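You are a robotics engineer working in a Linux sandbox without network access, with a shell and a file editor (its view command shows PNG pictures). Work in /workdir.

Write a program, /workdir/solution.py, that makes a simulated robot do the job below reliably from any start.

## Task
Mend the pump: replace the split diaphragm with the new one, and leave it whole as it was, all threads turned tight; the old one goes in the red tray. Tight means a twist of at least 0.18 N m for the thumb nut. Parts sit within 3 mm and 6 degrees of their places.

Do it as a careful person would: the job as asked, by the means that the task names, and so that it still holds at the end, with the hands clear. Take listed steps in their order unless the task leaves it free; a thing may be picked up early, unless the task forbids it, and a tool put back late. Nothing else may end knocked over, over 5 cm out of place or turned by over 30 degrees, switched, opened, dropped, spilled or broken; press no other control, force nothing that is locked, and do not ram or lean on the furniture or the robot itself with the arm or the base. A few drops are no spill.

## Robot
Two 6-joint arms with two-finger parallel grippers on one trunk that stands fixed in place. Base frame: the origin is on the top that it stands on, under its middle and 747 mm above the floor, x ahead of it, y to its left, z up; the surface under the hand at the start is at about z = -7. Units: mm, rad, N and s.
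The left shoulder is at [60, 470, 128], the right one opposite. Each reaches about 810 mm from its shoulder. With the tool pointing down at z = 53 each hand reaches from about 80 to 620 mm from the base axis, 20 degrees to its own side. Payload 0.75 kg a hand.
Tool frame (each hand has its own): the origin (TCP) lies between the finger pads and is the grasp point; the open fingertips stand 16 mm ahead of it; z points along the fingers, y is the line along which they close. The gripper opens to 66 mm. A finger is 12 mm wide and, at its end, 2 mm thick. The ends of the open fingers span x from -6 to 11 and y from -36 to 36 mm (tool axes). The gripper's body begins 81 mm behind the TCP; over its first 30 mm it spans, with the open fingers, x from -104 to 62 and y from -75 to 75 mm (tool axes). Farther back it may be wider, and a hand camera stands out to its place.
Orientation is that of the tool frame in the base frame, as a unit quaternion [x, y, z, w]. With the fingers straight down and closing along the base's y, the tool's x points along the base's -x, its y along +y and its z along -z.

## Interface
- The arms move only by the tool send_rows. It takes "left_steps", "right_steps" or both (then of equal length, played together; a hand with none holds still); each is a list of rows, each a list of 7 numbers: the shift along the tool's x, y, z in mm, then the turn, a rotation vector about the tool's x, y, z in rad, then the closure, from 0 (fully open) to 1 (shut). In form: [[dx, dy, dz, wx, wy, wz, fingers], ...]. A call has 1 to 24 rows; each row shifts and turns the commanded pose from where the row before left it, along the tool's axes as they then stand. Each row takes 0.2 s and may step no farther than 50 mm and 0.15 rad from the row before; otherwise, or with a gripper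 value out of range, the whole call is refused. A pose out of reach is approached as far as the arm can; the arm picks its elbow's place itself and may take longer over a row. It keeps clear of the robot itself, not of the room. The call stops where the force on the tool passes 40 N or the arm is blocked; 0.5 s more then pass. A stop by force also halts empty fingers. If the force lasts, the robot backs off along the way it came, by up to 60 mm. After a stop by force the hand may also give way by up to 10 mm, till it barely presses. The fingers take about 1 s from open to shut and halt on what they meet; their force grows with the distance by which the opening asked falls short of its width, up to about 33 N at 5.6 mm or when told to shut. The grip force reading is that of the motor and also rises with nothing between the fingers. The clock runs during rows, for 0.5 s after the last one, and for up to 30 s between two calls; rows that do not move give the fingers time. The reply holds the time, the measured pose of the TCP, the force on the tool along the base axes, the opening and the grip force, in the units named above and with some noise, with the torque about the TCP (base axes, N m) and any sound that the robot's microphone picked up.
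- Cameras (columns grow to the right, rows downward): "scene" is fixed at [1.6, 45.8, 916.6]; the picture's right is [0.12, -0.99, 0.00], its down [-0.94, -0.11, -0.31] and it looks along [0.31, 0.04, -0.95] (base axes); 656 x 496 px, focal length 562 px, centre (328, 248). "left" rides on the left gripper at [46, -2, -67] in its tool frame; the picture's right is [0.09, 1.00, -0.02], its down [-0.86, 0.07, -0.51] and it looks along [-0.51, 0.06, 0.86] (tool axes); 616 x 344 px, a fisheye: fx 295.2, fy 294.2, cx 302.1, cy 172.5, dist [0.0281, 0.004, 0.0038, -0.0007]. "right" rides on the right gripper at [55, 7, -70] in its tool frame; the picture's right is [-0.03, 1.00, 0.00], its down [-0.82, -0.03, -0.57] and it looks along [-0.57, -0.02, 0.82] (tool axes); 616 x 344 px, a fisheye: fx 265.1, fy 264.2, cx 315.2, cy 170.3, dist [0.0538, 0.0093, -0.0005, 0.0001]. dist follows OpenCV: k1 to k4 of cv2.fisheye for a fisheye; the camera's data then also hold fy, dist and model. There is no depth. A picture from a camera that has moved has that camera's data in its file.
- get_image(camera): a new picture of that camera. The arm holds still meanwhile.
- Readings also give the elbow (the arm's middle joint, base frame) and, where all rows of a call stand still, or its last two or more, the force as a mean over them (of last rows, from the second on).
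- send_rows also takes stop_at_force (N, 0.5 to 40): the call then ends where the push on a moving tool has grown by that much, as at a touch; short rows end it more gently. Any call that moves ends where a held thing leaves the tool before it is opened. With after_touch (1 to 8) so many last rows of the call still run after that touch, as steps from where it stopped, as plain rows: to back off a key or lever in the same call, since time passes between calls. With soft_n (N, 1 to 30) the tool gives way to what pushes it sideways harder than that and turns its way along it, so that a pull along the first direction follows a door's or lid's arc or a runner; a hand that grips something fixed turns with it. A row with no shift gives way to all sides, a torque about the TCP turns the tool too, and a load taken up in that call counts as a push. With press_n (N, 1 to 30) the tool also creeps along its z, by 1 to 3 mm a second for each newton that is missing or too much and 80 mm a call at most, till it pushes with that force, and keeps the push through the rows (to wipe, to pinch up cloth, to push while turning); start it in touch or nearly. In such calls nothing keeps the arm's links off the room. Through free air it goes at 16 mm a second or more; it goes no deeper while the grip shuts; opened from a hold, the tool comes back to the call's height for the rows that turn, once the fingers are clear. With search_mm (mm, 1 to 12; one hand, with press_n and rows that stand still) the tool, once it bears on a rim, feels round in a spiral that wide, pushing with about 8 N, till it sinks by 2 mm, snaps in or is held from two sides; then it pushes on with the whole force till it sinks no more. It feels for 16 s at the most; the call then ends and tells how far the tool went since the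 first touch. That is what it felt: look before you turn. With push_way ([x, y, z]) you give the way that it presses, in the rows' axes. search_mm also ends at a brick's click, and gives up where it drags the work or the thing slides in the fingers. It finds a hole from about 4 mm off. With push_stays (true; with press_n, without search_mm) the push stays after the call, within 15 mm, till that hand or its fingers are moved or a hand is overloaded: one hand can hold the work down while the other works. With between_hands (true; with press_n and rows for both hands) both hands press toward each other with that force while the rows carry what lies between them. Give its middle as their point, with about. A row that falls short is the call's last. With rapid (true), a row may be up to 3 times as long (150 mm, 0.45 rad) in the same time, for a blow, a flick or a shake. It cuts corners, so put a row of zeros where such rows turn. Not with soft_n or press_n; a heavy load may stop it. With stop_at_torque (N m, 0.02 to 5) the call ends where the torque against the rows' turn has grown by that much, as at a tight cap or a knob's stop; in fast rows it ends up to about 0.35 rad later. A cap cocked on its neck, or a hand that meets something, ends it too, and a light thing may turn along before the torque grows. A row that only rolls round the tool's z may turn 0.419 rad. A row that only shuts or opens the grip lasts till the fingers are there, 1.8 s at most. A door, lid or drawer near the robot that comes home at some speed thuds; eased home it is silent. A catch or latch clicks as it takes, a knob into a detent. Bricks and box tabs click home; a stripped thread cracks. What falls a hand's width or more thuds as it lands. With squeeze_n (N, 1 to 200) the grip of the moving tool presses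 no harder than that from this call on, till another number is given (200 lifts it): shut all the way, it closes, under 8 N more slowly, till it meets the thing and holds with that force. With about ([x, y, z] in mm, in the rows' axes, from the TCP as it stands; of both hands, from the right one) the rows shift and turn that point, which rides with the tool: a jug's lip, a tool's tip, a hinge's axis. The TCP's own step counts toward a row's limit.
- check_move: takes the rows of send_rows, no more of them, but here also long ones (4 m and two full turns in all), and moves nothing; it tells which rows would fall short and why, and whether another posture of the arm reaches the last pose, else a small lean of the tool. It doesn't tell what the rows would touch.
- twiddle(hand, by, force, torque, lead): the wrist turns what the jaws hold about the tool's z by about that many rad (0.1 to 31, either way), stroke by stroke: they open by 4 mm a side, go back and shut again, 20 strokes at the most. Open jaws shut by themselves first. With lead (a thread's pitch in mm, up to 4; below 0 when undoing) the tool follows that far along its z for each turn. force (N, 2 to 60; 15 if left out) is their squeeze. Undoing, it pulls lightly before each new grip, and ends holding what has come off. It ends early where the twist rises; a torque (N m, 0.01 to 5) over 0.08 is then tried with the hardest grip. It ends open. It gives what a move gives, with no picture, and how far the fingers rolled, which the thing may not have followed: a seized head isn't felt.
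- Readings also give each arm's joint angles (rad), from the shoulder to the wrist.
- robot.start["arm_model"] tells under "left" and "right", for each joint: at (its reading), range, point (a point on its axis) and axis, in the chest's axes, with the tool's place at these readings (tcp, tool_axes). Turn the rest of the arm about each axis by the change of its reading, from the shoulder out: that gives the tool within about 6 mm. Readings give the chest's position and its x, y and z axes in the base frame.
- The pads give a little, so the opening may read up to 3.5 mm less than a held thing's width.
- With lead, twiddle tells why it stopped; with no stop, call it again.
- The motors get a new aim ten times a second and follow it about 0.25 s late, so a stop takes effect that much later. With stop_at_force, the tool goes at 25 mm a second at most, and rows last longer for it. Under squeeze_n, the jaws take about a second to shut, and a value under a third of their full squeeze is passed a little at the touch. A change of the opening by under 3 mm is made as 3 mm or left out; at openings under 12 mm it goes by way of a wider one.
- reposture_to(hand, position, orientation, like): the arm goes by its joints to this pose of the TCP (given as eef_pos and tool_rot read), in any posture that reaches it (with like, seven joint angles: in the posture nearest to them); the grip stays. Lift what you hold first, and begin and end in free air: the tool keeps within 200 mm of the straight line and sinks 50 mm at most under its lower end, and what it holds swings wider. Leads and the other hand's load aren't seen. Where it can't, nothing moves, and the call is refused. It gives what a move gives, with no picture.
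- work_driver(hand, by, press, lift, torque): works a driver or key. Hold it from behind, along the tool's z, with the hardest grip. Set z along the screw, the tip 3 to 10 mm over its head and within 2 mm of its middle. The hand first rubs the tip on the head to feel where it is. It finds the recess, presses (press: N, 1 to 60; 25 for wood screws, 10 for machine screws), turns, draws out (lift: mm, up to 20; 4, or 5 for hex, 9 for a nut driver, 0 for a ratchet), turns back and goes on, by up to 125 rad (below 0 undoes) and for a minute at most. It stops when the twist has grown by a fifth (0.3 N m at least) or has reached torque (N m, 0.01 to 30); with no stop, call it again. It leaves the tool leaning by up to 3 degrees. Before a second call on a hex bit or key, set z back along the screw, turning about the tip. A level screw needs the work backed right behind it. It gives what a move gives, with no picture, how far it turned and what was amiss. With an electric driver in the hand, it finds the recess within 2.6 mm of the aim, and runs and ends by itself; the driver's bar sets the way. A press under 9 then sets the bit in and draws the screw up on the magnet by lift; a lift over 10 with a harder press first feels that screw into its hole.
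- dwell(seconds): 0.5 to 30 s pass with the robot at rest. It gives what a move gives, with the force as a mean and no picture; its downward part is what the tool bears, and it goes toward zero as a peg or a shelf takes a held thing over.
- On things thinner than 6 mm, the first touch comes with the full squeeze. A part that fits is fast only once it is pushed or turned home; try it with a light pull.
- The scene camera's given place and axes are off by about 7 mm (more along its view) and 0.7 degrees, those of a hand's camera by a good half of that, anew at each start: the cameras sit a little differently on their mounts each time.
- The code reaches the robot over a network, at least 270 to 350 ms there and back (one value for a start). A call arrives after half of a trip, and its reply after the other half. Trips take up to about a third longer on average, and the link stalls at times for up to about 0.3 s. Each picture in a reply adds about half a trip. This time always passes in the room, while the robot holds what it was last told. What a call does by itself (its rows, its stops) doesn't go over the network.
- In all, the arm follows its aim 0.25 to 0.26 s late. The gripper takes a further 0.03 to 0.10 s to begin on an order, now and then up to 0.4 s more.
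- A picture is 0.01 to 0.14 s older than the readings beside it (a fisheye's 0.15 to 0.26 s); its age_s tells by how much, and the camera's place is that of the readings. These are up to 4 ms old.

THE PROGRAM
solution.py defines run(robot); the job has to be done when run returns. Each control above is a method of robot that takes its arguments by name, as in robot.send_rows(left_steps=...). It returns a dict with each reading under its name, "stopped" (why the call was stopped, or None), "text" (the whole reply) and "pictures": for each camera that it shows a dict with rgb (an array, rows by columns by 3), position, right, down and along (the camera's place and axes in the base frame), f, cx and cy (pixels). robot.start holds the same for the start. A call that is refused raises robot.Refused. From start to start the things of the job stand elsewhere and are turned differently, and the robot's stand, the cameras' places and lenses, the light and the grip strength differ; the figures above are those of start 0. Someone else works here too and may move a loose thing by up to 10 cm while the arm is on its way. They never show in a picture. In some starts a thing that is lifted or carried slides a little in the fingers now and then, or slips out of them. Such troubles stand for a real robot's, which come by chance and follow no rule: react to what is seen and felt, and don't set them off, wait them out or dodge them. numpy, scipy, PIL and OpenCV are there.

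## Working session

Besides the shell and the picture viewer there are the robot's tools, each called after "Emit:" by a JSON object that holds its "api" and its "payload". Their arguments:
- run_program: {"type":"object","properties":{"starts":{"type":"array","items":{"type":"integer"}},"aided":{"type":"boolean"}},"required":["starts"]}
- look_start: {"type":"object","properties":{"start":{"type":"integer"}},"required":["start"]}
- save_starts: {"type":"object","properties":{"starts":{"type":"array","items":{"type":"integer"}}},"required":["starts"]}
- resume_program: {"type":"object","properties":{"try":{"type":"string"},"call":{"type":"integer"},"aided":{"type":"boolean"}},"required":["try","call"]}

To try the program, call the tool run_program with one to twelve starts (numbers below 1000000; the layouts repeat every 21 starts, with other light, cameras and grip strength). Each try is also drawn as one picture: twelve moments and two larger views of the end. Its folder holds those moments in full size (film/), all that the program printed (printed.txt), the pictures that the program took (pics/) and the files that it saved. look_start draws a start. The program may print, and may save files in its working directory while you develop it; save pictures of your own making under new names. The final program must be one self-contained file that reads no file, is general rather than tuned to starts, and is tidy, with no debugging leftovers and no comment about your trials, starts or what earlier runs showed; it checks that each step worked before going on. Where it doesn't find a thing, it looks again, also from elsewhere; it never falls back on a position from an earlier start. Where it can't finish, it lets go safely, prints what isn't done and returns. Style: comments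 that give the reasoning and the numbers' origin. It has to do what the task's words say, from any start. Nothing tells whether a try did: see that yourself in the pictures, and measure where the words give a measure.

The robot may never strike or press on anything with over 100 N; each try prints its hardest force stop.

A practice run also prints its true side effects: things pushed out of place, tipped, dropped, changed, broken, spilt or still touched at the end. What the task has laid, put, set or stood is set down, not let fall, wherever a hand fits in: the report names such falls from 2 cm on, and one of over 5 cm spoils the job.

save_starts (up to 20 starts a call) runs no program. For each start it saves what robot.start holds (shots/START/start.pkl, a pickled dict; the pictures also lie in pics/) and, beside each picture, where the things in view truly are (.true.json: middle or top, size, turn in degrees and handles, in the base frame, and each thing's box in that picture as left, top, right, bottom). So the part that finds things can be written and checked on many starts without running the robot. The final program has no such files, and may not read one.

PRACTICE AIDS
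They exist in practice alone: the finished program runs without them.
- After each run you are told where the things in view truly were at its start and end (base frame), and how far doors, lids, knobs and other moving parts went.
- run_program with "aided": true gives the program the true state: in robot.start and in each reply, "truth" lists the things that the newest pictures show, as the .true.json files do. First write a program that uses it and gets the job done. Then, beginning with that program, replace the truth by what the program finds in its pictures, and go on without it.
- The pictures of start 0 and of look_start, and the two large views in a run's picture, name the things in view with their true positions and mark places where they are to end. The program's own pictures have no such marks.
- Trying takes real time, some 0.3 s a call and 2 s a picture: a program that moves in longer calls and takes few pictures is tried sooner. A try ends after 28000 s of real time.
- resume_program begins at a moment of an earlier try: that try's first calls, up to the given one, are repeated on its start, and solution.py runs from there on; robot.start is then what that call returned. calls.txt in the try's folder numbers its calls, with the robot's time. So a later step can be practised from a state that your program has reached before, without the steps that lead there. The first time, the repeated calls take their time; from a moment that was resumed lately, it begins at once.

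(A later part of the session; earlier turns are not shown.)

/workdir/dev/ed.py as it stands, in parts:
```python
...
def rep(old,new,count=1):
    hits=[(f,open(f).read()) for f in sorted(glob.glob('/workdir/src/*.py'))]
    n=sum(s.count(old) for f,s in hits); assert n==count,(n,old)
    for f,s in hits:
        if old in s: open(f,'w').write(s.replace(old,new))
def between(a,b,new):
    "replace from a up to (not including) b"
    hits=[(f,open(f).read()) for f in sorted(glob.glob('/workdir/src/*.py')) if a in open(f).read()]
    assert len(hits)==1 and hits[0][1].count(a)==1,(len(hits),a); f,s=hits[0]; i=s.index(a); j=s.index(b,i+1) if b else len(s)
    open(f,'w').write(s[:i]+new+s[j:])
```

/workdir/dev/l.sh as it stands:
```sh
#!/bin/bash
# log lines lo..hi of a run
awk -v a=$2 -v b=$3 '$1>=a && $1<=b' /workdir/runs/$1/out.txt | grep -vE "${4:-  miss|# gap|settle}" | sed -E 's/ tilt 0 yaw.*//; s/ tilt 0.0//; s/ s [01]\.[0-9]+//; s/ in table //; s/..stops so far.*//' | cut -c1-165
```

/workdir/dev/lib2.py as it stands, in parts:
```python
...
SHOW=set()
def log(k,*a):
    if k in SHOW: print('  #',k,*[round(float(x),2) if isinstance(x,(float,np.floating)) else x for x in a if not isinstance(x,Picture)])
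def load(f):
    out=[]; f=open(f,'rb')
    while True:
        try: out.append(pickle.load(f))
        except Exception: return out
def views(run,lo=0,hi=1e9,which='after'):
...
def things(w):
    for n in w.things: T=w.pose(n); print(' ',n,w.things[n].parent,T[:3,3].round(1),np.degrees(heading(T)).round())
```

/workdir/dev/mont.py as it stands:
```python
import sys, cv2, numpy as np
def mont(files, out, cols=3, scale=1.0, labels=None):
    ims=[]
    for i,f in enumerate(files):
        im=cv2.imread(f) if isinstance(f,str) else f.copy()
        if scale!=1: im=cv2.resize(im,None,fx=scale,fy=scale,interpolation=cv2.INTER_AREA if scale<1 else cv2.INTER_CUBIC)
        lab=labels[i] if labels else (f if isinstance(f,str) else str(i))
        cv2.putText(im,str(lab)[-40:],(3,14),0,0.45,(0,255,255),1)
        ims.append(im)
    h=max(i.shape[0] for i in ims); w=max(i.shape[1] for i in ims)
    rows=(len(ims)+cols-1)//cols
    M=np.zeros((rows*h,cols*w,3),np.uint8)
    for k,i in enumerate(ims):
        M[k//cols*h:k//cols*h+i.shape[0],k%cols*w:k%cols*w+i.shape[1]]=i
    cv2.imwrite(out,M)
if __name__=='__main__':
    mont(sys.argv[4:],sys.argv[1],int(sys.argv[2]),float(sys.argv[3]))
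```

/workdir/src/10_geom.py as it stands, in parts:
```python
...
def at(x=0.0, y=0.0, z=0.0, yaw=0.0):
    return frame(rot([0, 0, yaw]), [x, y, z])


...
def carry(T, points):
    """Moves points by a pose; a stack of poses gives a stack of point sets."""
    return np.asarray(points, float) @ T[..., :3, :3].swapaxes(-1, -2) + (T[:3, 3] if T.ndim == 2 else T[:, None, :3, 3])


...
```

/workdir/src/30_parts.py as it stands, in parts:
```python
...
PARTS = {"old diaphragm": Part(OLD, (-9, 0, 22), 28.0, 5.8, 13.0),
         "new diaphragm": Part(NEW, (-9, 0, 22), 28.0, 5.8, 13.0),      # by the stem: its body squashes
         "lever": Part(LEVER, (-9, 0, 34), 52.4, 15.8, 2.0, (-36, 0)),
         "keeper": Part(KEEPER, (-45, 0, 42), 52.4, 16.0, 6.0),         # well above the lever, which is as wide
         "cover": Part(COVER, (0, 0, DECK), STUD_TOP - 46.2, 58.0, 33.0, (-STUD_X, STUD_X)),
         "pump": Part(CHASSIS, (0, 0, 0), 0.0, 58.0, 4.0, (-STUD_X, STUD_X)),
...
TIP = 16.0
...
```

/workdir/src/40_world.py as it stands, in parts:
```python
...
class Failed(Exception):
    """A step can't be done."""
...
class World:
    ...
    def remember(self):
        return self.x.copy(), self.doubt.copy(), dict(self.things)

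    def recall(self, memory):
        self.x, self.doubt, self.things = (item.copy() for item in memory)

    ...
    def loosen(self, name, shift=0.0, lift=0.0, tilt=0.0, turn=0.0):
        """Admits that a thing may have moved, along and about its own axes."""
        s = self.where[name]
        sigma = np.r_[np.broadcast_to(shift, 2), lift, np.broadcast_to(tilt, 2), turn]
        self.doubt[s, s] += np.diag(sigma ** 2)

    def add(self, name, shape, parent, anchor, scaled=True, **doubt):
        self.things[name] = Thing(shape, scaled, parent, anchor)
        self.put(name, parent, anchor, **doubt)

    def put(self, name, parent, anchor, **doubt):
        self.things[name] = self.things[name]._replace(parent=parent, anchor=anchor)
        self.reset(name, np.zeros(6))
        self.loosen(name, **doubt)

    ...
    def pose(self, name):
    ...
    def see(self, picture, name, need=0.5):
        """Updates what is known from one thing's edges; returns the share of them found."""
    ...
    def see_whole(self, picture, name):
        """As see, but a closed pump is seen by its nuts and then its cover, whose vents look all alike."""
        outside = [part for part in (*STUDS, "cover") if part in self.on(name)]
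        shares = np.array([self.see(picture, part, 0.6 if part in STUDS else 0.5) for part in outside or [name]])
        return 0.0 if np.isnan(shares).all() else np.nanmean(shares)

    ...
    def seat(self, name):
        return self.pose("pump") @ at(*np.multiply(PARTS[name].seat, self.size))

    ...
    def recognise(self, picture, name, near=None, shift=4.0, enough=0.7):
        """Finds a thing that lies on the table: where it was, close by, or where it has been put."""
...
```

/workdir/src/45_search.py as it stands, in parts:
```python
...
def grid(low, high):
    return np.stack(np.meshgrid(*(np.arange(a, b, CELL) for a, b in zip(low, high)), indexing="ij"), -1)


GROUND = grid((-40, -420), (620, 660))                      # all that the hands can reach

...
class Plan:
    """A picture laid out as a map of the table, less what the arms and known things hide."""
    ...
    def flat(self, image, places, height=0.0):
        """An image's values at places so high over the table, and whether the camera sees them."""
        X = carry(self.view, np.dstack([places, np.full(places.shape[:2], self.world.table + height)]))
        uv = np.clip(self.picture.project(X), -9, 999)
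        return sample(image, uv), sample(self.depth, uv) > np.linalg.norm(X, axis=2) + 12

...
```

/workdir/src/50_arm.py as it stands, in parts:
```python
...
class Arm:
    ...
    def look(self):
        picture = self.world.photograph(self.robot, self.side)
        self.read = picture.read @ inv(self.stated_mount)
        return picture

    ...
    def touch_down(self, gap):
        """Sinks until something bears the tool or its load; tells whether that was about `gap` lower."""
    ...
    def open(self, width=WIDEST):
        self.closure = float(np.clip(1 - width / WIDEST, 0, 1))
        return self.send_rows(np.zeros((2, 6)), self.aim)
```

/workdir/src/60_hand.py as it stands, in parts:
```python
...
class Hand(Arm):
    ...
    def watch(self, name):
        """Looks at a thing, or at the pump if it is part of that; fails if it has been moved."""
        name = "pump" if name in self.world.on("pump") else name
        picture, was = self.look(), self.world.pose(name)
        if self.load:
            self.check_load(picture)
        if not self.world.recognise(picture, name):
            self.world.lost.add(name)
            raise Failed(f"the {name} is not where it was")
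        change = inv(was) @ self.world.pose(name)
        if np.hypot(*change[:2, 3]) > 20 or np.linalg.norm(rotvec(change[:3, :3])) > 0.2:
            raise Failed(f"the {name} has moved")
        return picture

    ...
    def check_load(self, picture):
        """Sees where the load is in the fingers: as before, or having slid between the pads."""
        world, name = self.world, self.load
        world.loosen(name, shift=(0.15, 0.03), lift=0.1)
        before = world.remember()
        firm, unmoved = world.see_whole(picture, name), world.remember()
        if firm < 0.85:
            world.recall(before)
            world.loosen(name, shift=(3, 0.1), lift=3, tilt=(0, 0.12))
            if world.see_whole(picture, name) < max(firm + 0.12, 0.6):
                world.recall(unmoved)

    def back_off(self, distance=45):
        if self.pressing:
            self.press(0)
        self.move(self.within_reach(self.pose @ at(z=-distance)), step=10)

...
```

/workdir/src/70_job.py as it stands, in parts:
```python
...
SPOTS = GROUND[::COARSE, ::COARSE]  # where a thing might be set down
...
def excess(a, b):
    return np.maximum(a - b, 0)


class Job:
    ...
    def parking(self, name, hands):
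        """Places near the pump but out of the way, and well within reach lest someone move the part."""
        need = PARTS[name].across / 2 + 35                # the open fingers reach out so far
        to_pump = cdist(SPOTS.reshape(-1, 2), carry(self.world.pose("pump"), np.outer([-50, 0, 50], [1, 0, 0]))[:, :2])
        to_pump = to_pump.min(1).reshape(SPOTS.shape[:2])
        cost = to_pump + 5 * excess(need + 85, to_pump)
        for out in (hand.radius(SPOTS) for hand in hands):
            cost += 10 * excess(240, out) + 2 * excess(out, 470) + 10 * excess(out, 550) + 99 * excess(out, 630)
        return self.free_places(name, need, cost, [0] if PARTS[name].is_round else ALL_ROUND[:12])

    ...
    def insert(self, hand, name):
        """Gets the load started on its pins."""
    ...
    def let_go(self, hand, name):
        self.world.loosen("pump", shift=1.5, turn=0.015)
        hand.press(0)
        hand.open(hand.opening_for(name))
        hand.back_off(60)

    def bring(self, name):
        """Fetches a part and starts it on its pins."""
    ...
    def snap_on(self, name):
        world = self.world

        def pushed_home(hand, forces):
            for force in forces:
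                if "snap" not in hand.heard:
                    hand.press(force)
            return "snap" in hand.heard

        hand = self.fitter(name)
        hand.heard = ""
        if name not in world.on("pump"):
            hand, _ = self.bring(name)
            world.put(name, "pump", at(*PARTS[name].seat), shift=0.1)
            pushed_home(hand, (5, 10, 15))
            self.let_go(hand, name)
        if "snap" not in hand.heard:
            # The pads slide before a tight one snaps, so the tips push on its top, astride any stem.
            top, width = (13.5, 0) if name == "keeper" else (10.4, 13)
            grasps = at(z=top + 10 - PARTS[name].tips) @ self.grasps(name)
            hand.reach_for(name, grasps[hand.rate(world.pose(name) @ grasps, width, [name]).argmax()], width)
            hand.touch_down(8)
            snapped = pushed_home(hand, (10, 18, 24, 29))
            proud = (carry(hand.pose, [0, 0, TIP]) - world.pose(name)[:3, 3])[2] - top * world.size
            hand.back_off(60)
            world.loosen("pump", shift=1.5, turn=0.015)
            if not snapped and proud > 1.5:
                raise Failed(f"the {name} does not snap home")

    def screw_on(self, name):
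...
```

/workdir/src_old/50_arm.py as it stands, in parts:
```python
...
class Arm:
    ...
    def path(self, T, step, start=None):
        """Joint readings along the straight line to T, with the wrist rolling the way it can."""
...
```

View /workdir/view/a.jpg

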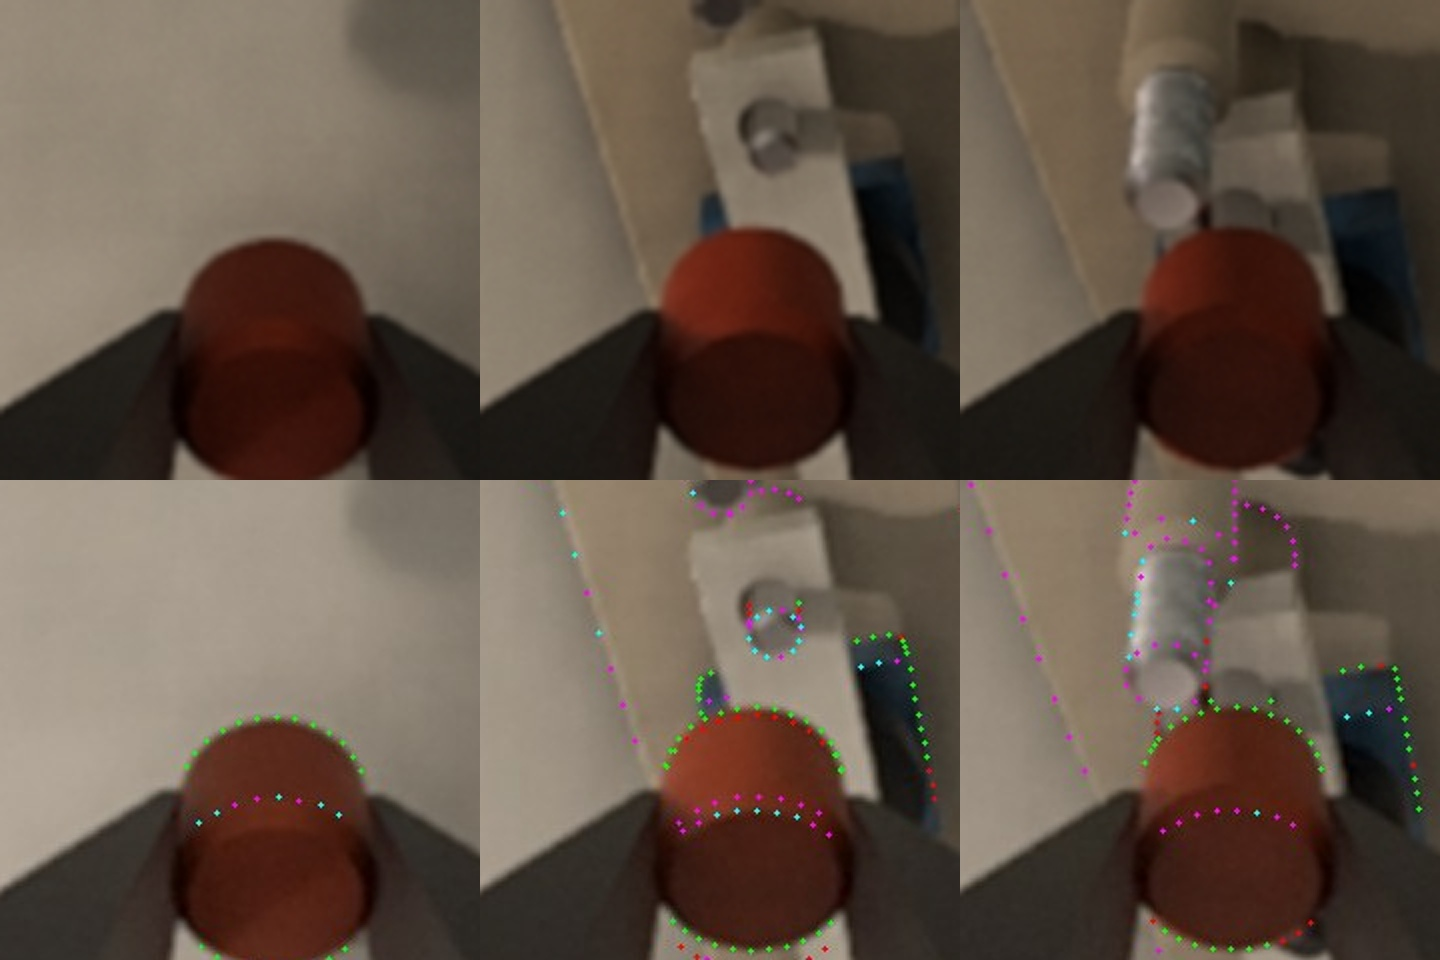

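```bash
cd /workdir && cat > dev/refits.py <<'E'
import sys,glob,re,numpy as np
pat=re.compile(r'(\d+) +see (.*?) ([\d.]+|nan) \|u\| [\d.]+ at \[(.*?)\] yaw \S+(?: tilt (\S+))? in (left|right) \[(.*?)\].*?(?:\| err \[(.*?)\](?: tilt (\d+))?.*)?$')
for d in sorted(sum((glob.glob(f'/workdir/runs/{a}*') for a in sys.argv[1:]),[])):
    prev=None
    try: lines=open(d+'/out.txt').read().splitlines()
    except: continue
    for l in lines:
        m=pat.match(l)
        if m and prev and prev[1]==m[1] and prev[2]==m[2]:
            a,b=float(prev[3]),float(m[3])
            if b>=max(a+0.12,0.6):
                dv=np.array(m[7].split(),float)-np.array(prev[7].split(),float)
                print(d[14:],m[1],m[2],a,b,'d',dv.round(1),'tilt',prev[5],'->',m[5],'true',m[9],'err',prev[8],'->',m[8])
        prev=m
E
python3 dev/refits.py 04 05 | cut -c1-190
```

```text
040_start0 600 far nut 0.63 0.93 d [-2.8 -0.2  2.7] tilt 1.0 -> 3.3 true 1 err 1.6 1.  1.5 ->  2.4  3.2 -1.3
042_start3 292 keeper 0.43 0.63 d [-2.1 -0.1 -0.8] tilt 2.3 -> 6.4 true 14 err  42.1 -42.3  76.5 ->  43.4 -41.6  76.6
042_start5 461 lever 0.61 0.95 d [0.2 0.  1.6] tilt 0.9 -> 2.5 true 2 err  1.7 -0.7  0.8 ->  1.7 -0.7 -0.7
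042_start5 469 lever 0.6 0.92 d [0. 0. 1.] tilt 0.5 -> 0.2 true 0 err  1.9 -1.   0.6 ->  1.9 -1.1 -0.4
042_start5 477 lever 0.59 0.94 d [0.  0.  1.2] tilt 0.5 -> 0.3 true 0 err  2.4 -0.6  0.6 ->  2.4 -0.7 -0.6
042_start5 655 far nut 0.25 0.96 d [0.3 0.  2.6] tilt 0.6 -> 0.3 true 0 err  2.3 -1.5  3.2 ->  2.3 -1.8  0.5
042_start7 323 keeper 0.5 1.0 d [-0.1  0.1 -2.3] tilt 1.0 -> 8.8 true 8 err  1.4  0.4 -4.3 ->  1.3  0.2 -2.1
042_start8 384 old diaphragm 0.47 0.63 d [-4.8  0.  -2.2] tilt 2.5 -> 4.0 true 2 err  7.3 -3.3  1.5 ->  8.6 -0.1  5.8
042_start8 394 old diaphragm 0.61 1.0 d [ 5.9 -0.   2.7] tilt 1.9 -> 4.5 true 4 err  8.4 -0.2  7.7 ->  8.1 -4.   2.1
042_start8 521 cover 0.29 0.86 d [-0.1  0.   2.2] tilt 0.3 -> 0.5 true 1 err  6.4 -3.8  2.6 ->  6.4 -3.9  0.4
044_start3 140 near nut 0.39 1.0 d [0.6 0.  1.2] tilt 1.1 -> 1.3 true 2 err 0.  3.2 2.6 -> -0.1  3.4  1.4
044_start3 310 keeper 0.42 0.95 d [-0.5  0.1  0.4] tilt 4.8 -> 7.1 true 12 err -0.1  3.2  1.4 -> -0.5  3.3  0.8
044_start3 315 keeper 0.55 1.0 d [-1.5  0.   3.8] tilt 1.9 -> 1.8 true 24 err -1.6  3.8  1.7 -> -1.6  3.8 -2.4
044_start4 161 near nut 0.3 1.0 d [-0.3  0.1  6.7] tilt 0.3 -> 0.5 true 0 err -0.  -2.1  7.9 -> -0.2 -1.7  1.3
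044_start4 167 near nut 0.51 1.0 d [0.6 0.  1.3] tilt 1.3 -> 2.0 true 1 err -2.8  1.7  4.  -> -2.7  1.8  2.7
044_start7 319 far nut 0.18 1.0 d [0.2 0.  2.8] tilt 1.5 -> 1.8 true 2 err 1.7 0.  3.5 -> 1.8 0.2 0.6
044_start7 375 keeper 0.7 1.0 d [-1.5 -0.2  1.2] tilt 0.4 -> 2.8 true 3 err 2.2 0.6 2.6 -> 2.8 1.1 1. 
044_start7 490 lever 0.64 0.97 d [0.4 0.  1.5] tilt 0.5 -> 1.9 true 1 err 3.  0.5 3.6 -> 3.  0.7 2.1
044_start7 494 lever 0.68 0.95 d [ 0.2 -0.1  1.9] tilt 0.8 -> 1.5 true 1 err 2.5 0.5 3.3 -> 2.4 0.4 1.4
045_start22 272 cover 0.65 0.77 d [-7.3  0.   0. ] tilt 0.4 -> 0.4 true 0 err -11.9  -0.9  -4.5 -> -4.8 -3.3 -4.5
045_start3 313 lever 0.3 0.77 d [-0.7 -0.1  2. ] tilt 0.5 -> 1.8 true 1 err -1.3  4.   3.5 -> -1.6  3.9  1.6
045_start4 395 new diaphragm 0.5 0.93 d [0.1 0.  3. ] tilt 0.4 -> 0.6 true 0 err -0.6 -1.9  3.3 -> -0.6 -1.8  0.3
045_start4 611 far nut 0.7 0.93 d [-0.1  0.   0.9] tilt 0.3 -> 1.2 true 1 err -2.  -1.5  2.3 -> -2.3 -1.6  1.5
045_start9 467 cover 0.2 0.95 d [ 0.2  0.1 13. ] tilt 0.4 -> 0.4 true 0 err -3.   1.4 15.1 -> -2.9  1.6  2. 
050_start22 401 new diaphragm 0.81 0.97 d [-0.4  0.   0.6] tilt 0.3 -> 1.1 true 1 err -8.  -3.5 -0.3 -> -7.9 -3.5 -0.9
050_start33 456 old diaphragm 0.79 0.96 d [0.1 0.  0.7] tilt 0.7 -> 1.6 true 1 err 2.8 2.4 0.7 -> 3.2 2.9 0.1
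050_start9 264 cover 0.56 0.94 d [-0.7  0.   1.4] tilt 0.5 -> 0.6 true 1 err -2.   2.1  2.3 -> -2.4  1.7  0.9
050_start9 322 lever 0.44 0.93 d [0.1 0.1 2.5] tilt 0.9 -> 0.9 true 1 err -3.6  1.   1.5 -> -3.6  0.8 -0.9
050_start9 448 lever 0.6 0.89 d [-0.1  0.   1.1] tilt 0.4 -> 0.9 true 1 err -3.1  1.2  0.7 -> -3.2  1.1 -0.4
050_start9 456 lever 0.63 0.92 d [0.1 0.  0.9] tilt 0.7 -> 0.4 true 0 err -3.8  1.   0.6 -> -3.8  1.  -0.3
050_start9 460 lever 0.67 0.95 d [0.2 0.  1.9] tilt 0.6 -> 1.4 true 2 err -3.6  1.5  2.3 -> -3.6  1.5  0.4
050_start9 510 cover 0.23 0.94 d [ 0.3  0.  10.6] tilt 0.2 -> 0.4 true 0 err -3.3  1.6 12.3 -> -3.2  1.7  1.6
052_start27 412 new diaphragm 0.56 0.88 d [-0.1  0.   3.9] tilt 0.1 -> 0.6 true None err None -> None
054_start205 264 keeper 0.58 1.0 d [-0.7  0.   1.5] tilt 1.0 -> 1.7 true 1 err 0.3 4.6 0.7 ->  0.3  4.5 -1. 
054_start217 554 cover 0.72 0.98 d [-0.5  0.   0.9] tilt 0.4 -> 0.3 true 0 err -4.2  3.   3.5 -> -4.3  2.5  2.5
054_start35 468 keeper 0.18 1.0 d [-0.8  0.1  5.2] tilt 0.8 -> 10.1 true 1 err -4.6 -0.3 -0.7 -> -2.9 -1.3 -6. 
```

```bash
cd /workdir && python3 dev/mont.py view/a.jpg 2 1 runs/054_start35/ov/0501.jpg runs/054_start35/ov/0504.jpg runs/054_start35/ov/0506.jpg runs/054_start35/ov/0537.jpg runs/054_start35/ov/0539.jpg runs/054_start35/ov/0545.jpg; cat > /tmp/a.py <<'E'
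exec(open('/workdir/dev/lib2.py').read())
L=load('/workdir/runs/054_start35/log.pkl')
for n,kw,r in L:
    if n=='send_rows' and 503<=r['n']<=512:
        R=Rotation.from_quat(r['left_tool_rot']).as_matrix()
        print(r['n'],np.round(r['left_eef_pos'],1),'x',R[:,0],'y',R[:,1],'z',R[:,2],np.round(r['left_contact_force'],1))
V=views('054_start35',506,506)
p=V[506]; w=p.w; things(w); print(w.pose('keeper'), w.table, w.size)
for t in p.truth: print(t)
E
python3 /tmp/a.py
```

```text
503 [119.3 164.5  90.2] x [0.92 0.38 0.11] y [ 0.33 -0.88  0.34] z [ 0.23 -0.28 -0.93] [-1.7 -3.5 -0.6]
505 [123.  153.9  41.6] x [0.9  0.42 0.07] y [ 0.38 -0.86  0.34] z [ 0.2  -0.28 -0.94] [-0.5 -1.5  1.7]
507 [124.  146.5  25.2] x [0.9  0.43 0.05] y [ 0.39 -0.85  0.35] z [ 0.19 -0.29 -0.94] [-2.1  6.7 10.2]
508 [125.7 143.4  25.1] x [0.9  0.43 0.04] y [ 0.39 -0.85  0.34] z [ 0.18 -0.29 -0.94] [-2.   5.4 12.3]
509 [124.7 144.1  24.8] x [0.9  0.42 0.04] y [ 0.38 -0.86  0.35] z [ 0.19 -0.3  -0.94] [-2.8  4.  16.3]
510 [123.1 146.2  25.1] x [0.9  0.43 0.04] y [ 0.39 -0.85  0.34] z [ 0.18 -0.29 -0.94] [-8.9 12.1 29.9]
511 [124.9 138.1  30.1] x [0.91 0.42 0.04] y [ 0.37 -0.85  0.38] z [ 0.19 -0.33 -0.93] [ 0.1 -2.2 16. ]
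512 [122.  158.   82.1] x [0.9  0.43 0.06] y [ 0.38 -0.85  0.37] z [ 0.22 -0.31 -0.93] [ 0.8  0.2 -4. ]
  stand table [ 0.   0.  -2.4] 0.0
  leaflet table [386.  184.   -2.4] -86.0
  tray table [298.  -56.   -2.4] -102.0
  old diaphragm table [289.5 -55.    0.8] 63.0
  new diaphragm pump [215.3 155.6  20.1] -17.0
  lever pump [215.3 155.6  32.4] -17.0
  keeper table [123.9 155.8   4.8] -58.0
  cover table [134.7 -64.8  -2.8] -150.0
  pump table [224.1 153.   -2.4] -17.0
  near nut table [ 62.7 232.4  -2.1] -90.0
  far nut table [154.8  31.6  -2.2] -75.0
[[  0.53   0.06   0.85 123.93]
 [ -0.85   0.01   0.53 155.84]
 [  0.03  -1.     0.05   4.8 ]
 [  0.     0.     0.     1.  ]] -2.36789618877194 1.0223185039287173
{'name': 'air pump', 'centre': [223.0, 156.0, 36.0], 'size': [176.0, 59.0, 73.0], 'yaw': -15.0, 'tilt': 0, 'foot_top_z': [0.0, 73.0]}
{'name': 'magnet arm', 'centre': [219.0, 157.0, 42.0], 'size': [89.0, 16.0, 14.0], 'yaw': -16.0, 'tilt': 0, 'foot_top_z': [34.0, 49.0]}
{'name': 'pump cover', 'centre': [145.0, -66.0, 25.0], 'size': [163.0, 59.0, 50.0], 'yaw': -149.0, 'tilt': 0, 'foot_top_z': [0.0, 50.0]}
{'name': 'new diaphragm', 'centre': [220.0, 156.0, 34.0], 'size': [30.0, 30.0, 23.0], 'yaw': 134.0, 'tilt': 0, 'foot_top_z': [22.0, 45.0]}
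{'name': 'arm keeper', 'centre': [135.0, 158.0, 8.0], 'size': [16.0, 16.0, 15.0], 'yaw': 123.0, 'tilt': 90, 'foot_top_z': [-2.0, 18.0]}
{'name': 'thumb nut', 'centre': [65.0, 229.0, 7.0], 'size': [26.0, 26.0, 13.0], 'yaw': -45.0, 'tilt': 0, 'foot_top_z': [0.0, 13.0]}
{'name': 'thumb nut', 'centre': [163.0, 30.0, 7.0], 'size': [26.0, 26.0, 13.0], 'yaw': 100.0, 'tilt': 0, 'foot_top_z': [0.0, 13.0]}
{'name': 'split diaphragm', 'centre': [299.0, -53.0, 15.0], 'size': [30.0, 30.0, 23.0], 'yaw': 19.0, 'tilt': 0, 'foot_top_z': [4.0, 27.0]}
{'name': 'scrap', 'top': [301.0, -56.0, 4.0], 'size': [114.0, 88.0], 'yaw': -102.0}
{'name': 'spares board', 'centre': [198.0, 357.0, 4.0], 'size': [95.0, 95.0, 9.0], 'yaw': -141.0, 'tilt': 0, 'foot_top_z': [0.0, 8.0]}
{'name': 'teal t-shirt', 'centre': [316.0, -387.0, 35.0], 'corners': [[201.0, -355.0, 2.0], [365.0, -474.0, 59.0], [413.0, -392.0, 31.0], [301.0, -264.0, 5.0]], 'top_z': 102.0, 'own_corners': [[339.0, -448.0, 1.0], [293.0, -396.0, 1.0], [329.0, -282.0, 1.0], [355.0, -364.0, 1.0]], 'lies_open': 0.17, 'neck': [338.0, -372.0, 77.0]}
{'name': 'red tray', 'centre': [301.0, -56.0, 10.0], 'size': [120.0, 94.0, 20.0], 'yaw': -102.0, 'tilt': 0, 'foot_top_z': [0.0, 20.0]}
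{'name': 'air pump leaflet', 'centre': [491.0, 198.0, 133.0], 'size': [420.0, 193.0, 265.0], 'yaw': -86.0, 'tilt': 0, 'foot_top_z': [0.0, 265.0]}
{'name': 'temple leaflet', 'centre': [290.0, -943.0, 133.0], 'size': [420.0, 193.0, 265.0], 'yaw': -91.0, 'tilt': 0, 'foot_top_z': [0.0, 265.0]}
```

View /workdir/view/a.jpg

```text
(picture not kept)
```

```bash
cd /workdir && grep -H "FAILED" runs/04*/out.txt runs/05*/out.txt | sed -E 's/runs\///; s/\/out.txt//; s/: stopped.*//' | cut -c1-110 | awk '{k=$0; sub(/^[^#]*# FAILED /,"",k); c[k]++; r[k]=r[k]" "$1} END{for(k in c) print c[k], k, substr(r[k],1,110)}' | sort -rn; ls -d runs/04* runs/05* | wc -l; cat dev/p_drop.py; cat dev/ed.py
```

```text
10 the left arm was stopped  042_start3:380 042_start4:317 045_start8:323 045_start8:347 047_start10:805 047_start12:188 047_start12:220 0
8 the left hand finds no clear way  042_start4:398 042_start4:400 050_start31:16 050_start31:32 050_start31:48 050_start31:64 050_start31:74 050_
8 the cover is nowhere to be seen  045_start9:554 045_start9:624 045_start9:695 045_start9:764 054_start218:602 054_start218:677 054_start218:75
7 the right hand can't get at the keeper  047_start10:833 047_start10:840 047_start10:847 047_start10:854 047_start10:861 054_start35:562 054_start35:5
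7 the pump is not where it was  042_start8:665 042_start8:720 044_start7:726 045_start8:832 045_start8:856 052_start207:377 054_start218:312
7 a pose is out of reach  050_start21:212 050_start21:212 050_start21:212 050_start21:212 050_start21:212 050_start23:527 050_start33:4
5 the right arm was stopped  042_start3:293 042_start7:301 047_start12:287 047_start22:238 053_start36:838
5 the pump has moved  042_start22:657 042_start3:329 042_start5:620 042_start5:680 042_start8:613
5 the keeper is nowhere to be seen  044_start3:598 044_start3:881 044_start3:1148 044_start3:1396 044_start3:1668
5 something is in the way of the left hand  045_start22:397 045_start22:407 045_start22:417 045_start22:427 045_start22:437
4 the near nut slipped out of the fingers  047_start10:156 047_start12:153 047_start22:169 048_start12:153
4 the keeper slipped out of the fingers  042_start3:294 047_start10:476 047_start10:751 049_start10:751
4 the fingers have missed the lever  042_start7:346 042_start7:356 042_start7:366 042_start7:375
3 the left hand can't get at the old diaphragm  044_start4:594 044_start4:599 044_start4:604
3 the cover is not where it was  045_start9:484 052_start21:511 054_start218:527
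2 the tray has moved  052_start27:329 052_start31:395
2 the new diaphragm has moved  042_start5:424 054_start205:345
2 the near nut is nowhere to be seen  047_start12:617 047_start22:548
2 the lever slipped out of the fingers  047_start10:534 047_start10:709
2 the fingers have missed the far nut  040_start0:624 040_start0:636
2 the cover slipped out of the fingers  045_start9:471 047_start10:418
2 something is in the way of the right hand  044_start4:299 044_start7:200
1 the tray is not where it was  050_start9:358
1 the old diaphragm slipped out of the fingers  047_start10:590
1 the old diaphragm is not where it was  050_start33:479
1 the old diaphragm has moved  050_start9:383
1 the old diaphragm has missed the tray  044_start4:589
1 the old diaphragm does not come up with the fingers  045_start3:344
1 the old diaphragm does not come down on the table  052_start31:337
1 the new diaphragm slipped out of the fingers  047_start10:652
1 the new diaphragm is not where it was  042_start4:406
1 the near nut does not come up with the fingers  048_start12:191
1 the lever is not where it was  052_start31:483
1 the keeper is not where it was  054_start35:574
1 the keeper has moved  054_start35:553
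1 the fingers have missed the old diaphragm  042_start3:357
1 the fingers have missed the new diaphragm  042_start4:427
1 the fingers have missed the keeper  054_start35:511
1 the far nut slipped out of the fingers  047_start10:345
1 the far nut does not come up with the fingers  045_start8:291
1 the far nut does not come down on the table  052_start32:210
1 the cover has moved  054_start38:456
1 the cover does not come up with the fingers  050_start9:511
46
_dc=Hand.draw_clear; DROPPED=set()
def dc(self):
    key=(self.load,sys._getframe(1).f_locals.get('in_pump'))
    if sys._getframe(1).f_code.co_name=='lift' and key not in DROPPED and self.load!='pump':
        DROPPED.add(key); say('# DROP',*key); self.open(self.width+7); self.move(at(z=15)@self.pose); self.open(0)
    _dc(self)
Hand.draw_clear=dc
_say=say
def say(*a):
    _say(*a)
    if 'nowhere' in str(a[-1]): raise Halt
import glob
def rep(old,new,count=1):
    hits=[(f,open(f).read()) for f in sorted(glob.glob('/workdir/src/*.py'))]
    n=sum(s.count(old) for f,s in hits); assert n==count,(n,old)
    for f,s in hits:
        if old in s: open(f,'w').write(s.replace(old,new))
def between(a,b,new):
    "replace from a up to (not including) b"
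    hits=[(f,open(f).read()) for f in sorted(glob.glob('/workdir/src/*.py')) if a in open(f).read()]
    assert len(hits)==1 and hits[0][1].count(a)==1,(len(hits),a); f,s=hits[0]; i=s.index(a); j=s.index(b,i+1) if b else len(s)
    open(f,'w').write(s[:i]+new+s[j:])
```

```bash
cd /workdir/dev && cat > /tmp/e.py <<'E'
import sys; sys.path.insert(0,'/workdir/dev')
from ed import *
between('''        """Sees where the load is in the fingers: as before''','''    def back_off''','''        """Sees where the load is in the fingers: as before, slid down between the pads, or pushed askew.
        One picture can't tell these well apart, so the plainest that fits is taken."""
        world, name = self.world, self.load
        world.loosen(name, shift=(0.15, 0.03), lift=0.1)
        before = world.remember()
        best, kept = world.see_whole(picture, name), world.remember()
        for shift, lift, tilt in ((0.4, 4, 0.02), (3, 3, 0.12)):
            if best < 0.85:
                world.recall(before)
                world.loosen(name, shift=(shift, 0.1), lift=lift, tilt=(0, tilt))
                share = world.see_whole(picture, name)
                if share > max(best + 0.12, 0.6):
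                    best, kept = share, world.remember()
        world.recall(kept)

''')
rep('''            hand, _ = self.bring(name)
            world.put(name, "pump", at(*PARTS[name].seat), shift=0.1)
            pushed_home(hand, (5, 10, 15))
            self.let_go(hand, name)
''','''            hand, _ = self.bring(name)
            grip = hand.grip(name)
            world.put(name, "pump", at(*PARTS[name].seat), shift=0.1)
            if not pushed_home(hand, (5, 10, 15)) and np.hypot(*(hand.pose @ grip - world.seat(name))[:2, 3]) > 4:
                world.put(name, hand.side, grip, shift=(1, 0.3), lift=1, tilt=(0, 0.05))
                raise Failed(f"the {name} has skidded off its seat")
            self.let_go(hand, name)
''')
rep('''            hand.touch_down(8)
            snapped = pushed_home(hand, (10, 18, 24, 29))
            proud = (carry(hand.pose, [0, 0, TIP]) - world.pose(name)[:3, 3])[2] - top * world.size
            hand.back_off(60)
            world.loosen("pump", shift=1.5, turn=0.015)
            if not snapped and proud > 1.5:
''','''            hand.touch_down(8)
            snapped = pushed_home(hand, (10, 18, 24, 29))
            proud = (carry(hand.pose, [0, 0, TIP]) - world.pose(name)[:3, 3])[2] - top * world.size
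            log("proud", proud)  #DEV
            hand.back_off(60)
            world.loosen("pump", shift=1.5, turn=0.015)
            if not snapped and (proud > 1.5 or not world.see(hand.look(), name) > 0.5):
''')
rep("GROUND = grid((-40, -420), (620, 660))                      # all","GROUND = grid((-184, -420), (620, 660))                     # all")
rep('''        cost = to_pump + 5 * excess(need + 85, to_pump)
''','''        cost = to_pump + 5 * excess(need + 85, to_pump) + 4 * excess(50, SPOTS[..., 0])
''')
rep('"""Places near the pump but out of the way, and well within reach lest someone move the part."""','"""Places near the pump but out of the way, and well within reach and view lest someone move the part."""')
rep('''        if not self.world.recognise(picture, name):
            self.world.lost.add(name)
''','''        # Close up, few of the pump's edges may show; where it has gone, under 0.3 of them seem to.
        if not (self.world.recognise(picture, name) or name == "pump" and self.world.see_whole(picture, name) > 0.4):
            self.world.lost.add(name)
''')
E
python3 /tmp/e.py; cd ..; grep -h "proud\|pushed_home" runs/05*/out.txt | awk '{print}' | grep -c . ; grep -B3 -A6 -h "sink<touch_down" runs/052_start21/out.txt | grep -c pushed; for d in runs/05[024]_*; do echo -n "$d: "; grep -h "press<pushed_home" $d/out.txt | sed -E 's/.*F \[ *\S+ +\S+ +([-0-9.]+) *\].* w ([0-9.]+) *(.*)/\1(\2)\3/' | cut -c1-40| tr '\n' ' '; echo; done
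```

```text
113
0
runs/050_start21: 
runs/050_start22: 7.6(4.6) 21.6(4.6)['heard: snap'] 4.5(14.6) 13.2(14.6) 21.8(14.6)['heard: snap'] 
runs/050_start23: 5.7(4.7) 17.(4.7) 21.3(4.7) 17.8(12.7) 28.8(12.7)['heard: snap'] 0.4(14.8) 16.(14.8) 25.(14.8)['heard: snap'] 
runs/050_start31: 
runs/050_start33: 9.2(5.1) 14.7(5.1) 23.3(5.1)['heard: snap'] 4.3(16.1) 14.3(16.1) 18.5(16.1)['heard: snap'] 
runs/050_start9: 3.9(5.0) 15.4(5.0) 20.1(5.0)['heard: snap'] 4.8(15.8) 6.3(15.8)['heard: snap'] 
runs/052_start207: 5.7(4.8) 15.9(4.8) 22.1(4.8)['heard: snap'] 4.3(15.9) 7.7(15.9) 20.8(15.9)['heard: snap'] 
runs/052_start21: 11.9(4.4) 16.3(4.4) 17.6(4.4)['heard: snap'] 4.(13.9) 12.(13.9) 22.1(13.9)['heard: snap'] 
runs/052_start27: 8.3(4.6) 13.6(4.6)['heard: snap'] 10.8(14.2) 6.8(14.2) 18.7(14.2)['heard: snap'] 
runs/052_start31: 11.1(4.4) 18.4(4.4) 21.2(4.4) 16.9(13.3) 21.6(13.3)['heard: snap'] 5.1(14.1) 13.(14.1) 19.6(14.1)['heard: snap'] 
runs/052_start32: 12.6(4.6) 18.5(4.6)['heard: snap'] 3.2(15.0) 15.5(15.0) 21.5(15.0)['heard: snap'] 
runs/052_start36: 15.(4.2)['heard: snap'] 4.3(13.6) 14.1(13.6) 22.7(13.6)['heard: snap'] 
runs/054_start205: 9.4(4.9) 12.1(4.9)['heard: snap'] 4.5(15.3) 10.4(15.3) 22.3(15.3) 16.9(0.0) 22.(0.0)['heard: snap'] 
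runs/054_start213: 8.9(4.5) 12.1(4.5)['heard: snap'] 5.2(14.0) 11.7(14.0)['heard: snap'] 
runs/054_start217: 9.(4.3) 16.3(4.3) 19.8(4.3) 17.1(13.0)['heard: snap'] 2.7(14.0) 16.9(14.0) 19.5(14.0) 16.9(0.0) 19.1(0.0)['heard: snap'] 
runs/054_start218: 14.6(4.2) 20.6(4.2) 20.3(4.2) 17.7(13.3) 24.1(13.3)['heard: snap'] 7.7(13.8) 3.9(13.8) 15.8(13.8)['heard: snap'] 
runs/054_start34: 5.1(4.4) 16.6(4.4) 23.4(4.4)['heard: snap'] 3.3(14.4) 14.7(14.4) 21.6(14.4)['heard: snap'] 
runs/054_start35: 10.(4.8) 11.8(4.8) 11.2(4.5) 12.8(12.5) 23.4(12.5)['heard: snap'] 7.4(15.4) 8.9(15.4) 8.3(15.4) 17.9(0.0) 22.2(0.0) 34.9(0.0) 4.4(0.6)stopped in row 4 (left hand): th 
runs/054_start38: 11.2(4.6) 14.(4.6)['heard: snap'] 4.9(15.4) 13.2(15.4) 24.4(15.4)['heard: snap'] 
runs/054_start40: 12.4(4.8) 15.1(4.8)['heard: snap'] 1.6(15.0) 12.5(15.0)['heard: snap'] 
```

```bash
cd /workdir/dev && cat > /tmp/e.py <<'E'
import sys; sys.path.insert(0,'/workdir/dev')
from ed import *
rep("pushed_home(hand, (10, 18, 24, 29))","pushed_home(hand, (10, 18, 22, 26))")
rep("if not snapped and (proud > 1.5 or not world.see(hand.look(), name) > 0.5):","if not snapped and not -2 < proud < 1.5:")
E
python3 /tmp/e.py; cd ..; bash dev/l.sh 054_start218 524 535 | cut -c1-150; cat > /tmp/a.py <<'E'
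exec(open('/workdir/dev/lib2.py').read())
SHOW|={'see','search'}
V=views('054_start218',527,527,'before')
p=V[527]; w=p.w
print(w.recognise(p,'cover'), w.pose('cover')[:3,3])
P=Plan(w,p,['cover']); im,seen=P.flat(P.rgb,GROUND)
cv2.imwrite('/workdir/view/a.jpg',np.ascontiguousarray((im*seen[...,None])[::-1,::-1,::-1]).astype(np.uint8))
E
python3 /tmp/a.py
```

```text
524 1150.2s l open<reach_for 2 [155.5 115.4 121.3] F [ 1.1 -5.7  0.7] Mz -0.06 w 65.8   
525 1156.0s l go<reach_for 24 [ -7.6 181.4 108.5] F [-0.8 -8.8 -1.1] Mz 0.02 w 65.8   
526 1158.6s l go<reach_for 8 [-37.4 208.7 104.7] F [-1.4 -4.4 -2.5] Mz 0.06 w 65.8   
527    see cover 0.02 |u| 0.0 at [-37.5 211.2  -7.4] yaw -135.4 | err [ 83.5 -23.8   0.7]
527    see cover 0.10 |u| 3.4 at [-37.5 211.2  -7.1] yaw -135.4 | err [ 83.5 -23.8   1. ]
527 # FAILED the cover is not where it was
528 1162.0s l move<back_off 8 [-39.1 208.6 161.4] F [ 0.8  0.8 -5.1] Mz -0.01 w 65.8   
529 1163.6s l go<views 3 [-32.6 206.  147.6] F [ 1.2  5.8 -3.3] Mz -0.02 w 65.8   
530    see cover 0.01 |u| 0.0 at [-37.5 211.2  -7.4] yaw -135.4 | err [ 83.5 -23.8   0.7]
530    see cover 0.09 |u| 3.5 at [-37.5 211.2  -7.1] yaw -135.4 | err [ 83.5 -23.8   1. ]
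531 1168.4s l go<views 14 [-37.4 197.5 196.5] F [-1.8 -4.3  1.3] Mz 0.07 w 65.8   
532    see cover 0.03 |u| 0.1 at [-37.5 211.2  -7.4] yaw -135.4 | err [ 83.5 -23.8   0.7]
532    see cover 0.04 |u| 2.0 at [-37.5 211.2  -7.1] yaw -135.4 | err [ 83.5 -23.8   1. ]
532 # search 0.21 [ 34.  319.2] -147.36
532    see cover 0.07 |u| 1.5 at [ 34.  319.2  -7.1] yaw -147.4 | err [155.   84.2   1. ]
533 1175.2s l go<rest 24 [297.3 453.  224.2] F [ 1.5  0.1 -4.4] Mz 0.05 w 65.8   
534 1177.8s l go<rest 9 [256.7 577.3 229. ] F [4.4 2.4 2.4] Mz -0.04 w 65.8   
535 # search 0.54 [  82. -368.] -183.36
535 # search 0.52 [ 82. 370.] -175.36
535 # search 0.5 [108. 378.] -151.36
  # see cover 0.02
  # see cover 0.1
  # search 0.36 [-100.    223.16] -131.36
  # see cover 0.83
True [-116.45  225.69   -7.8 ]
```

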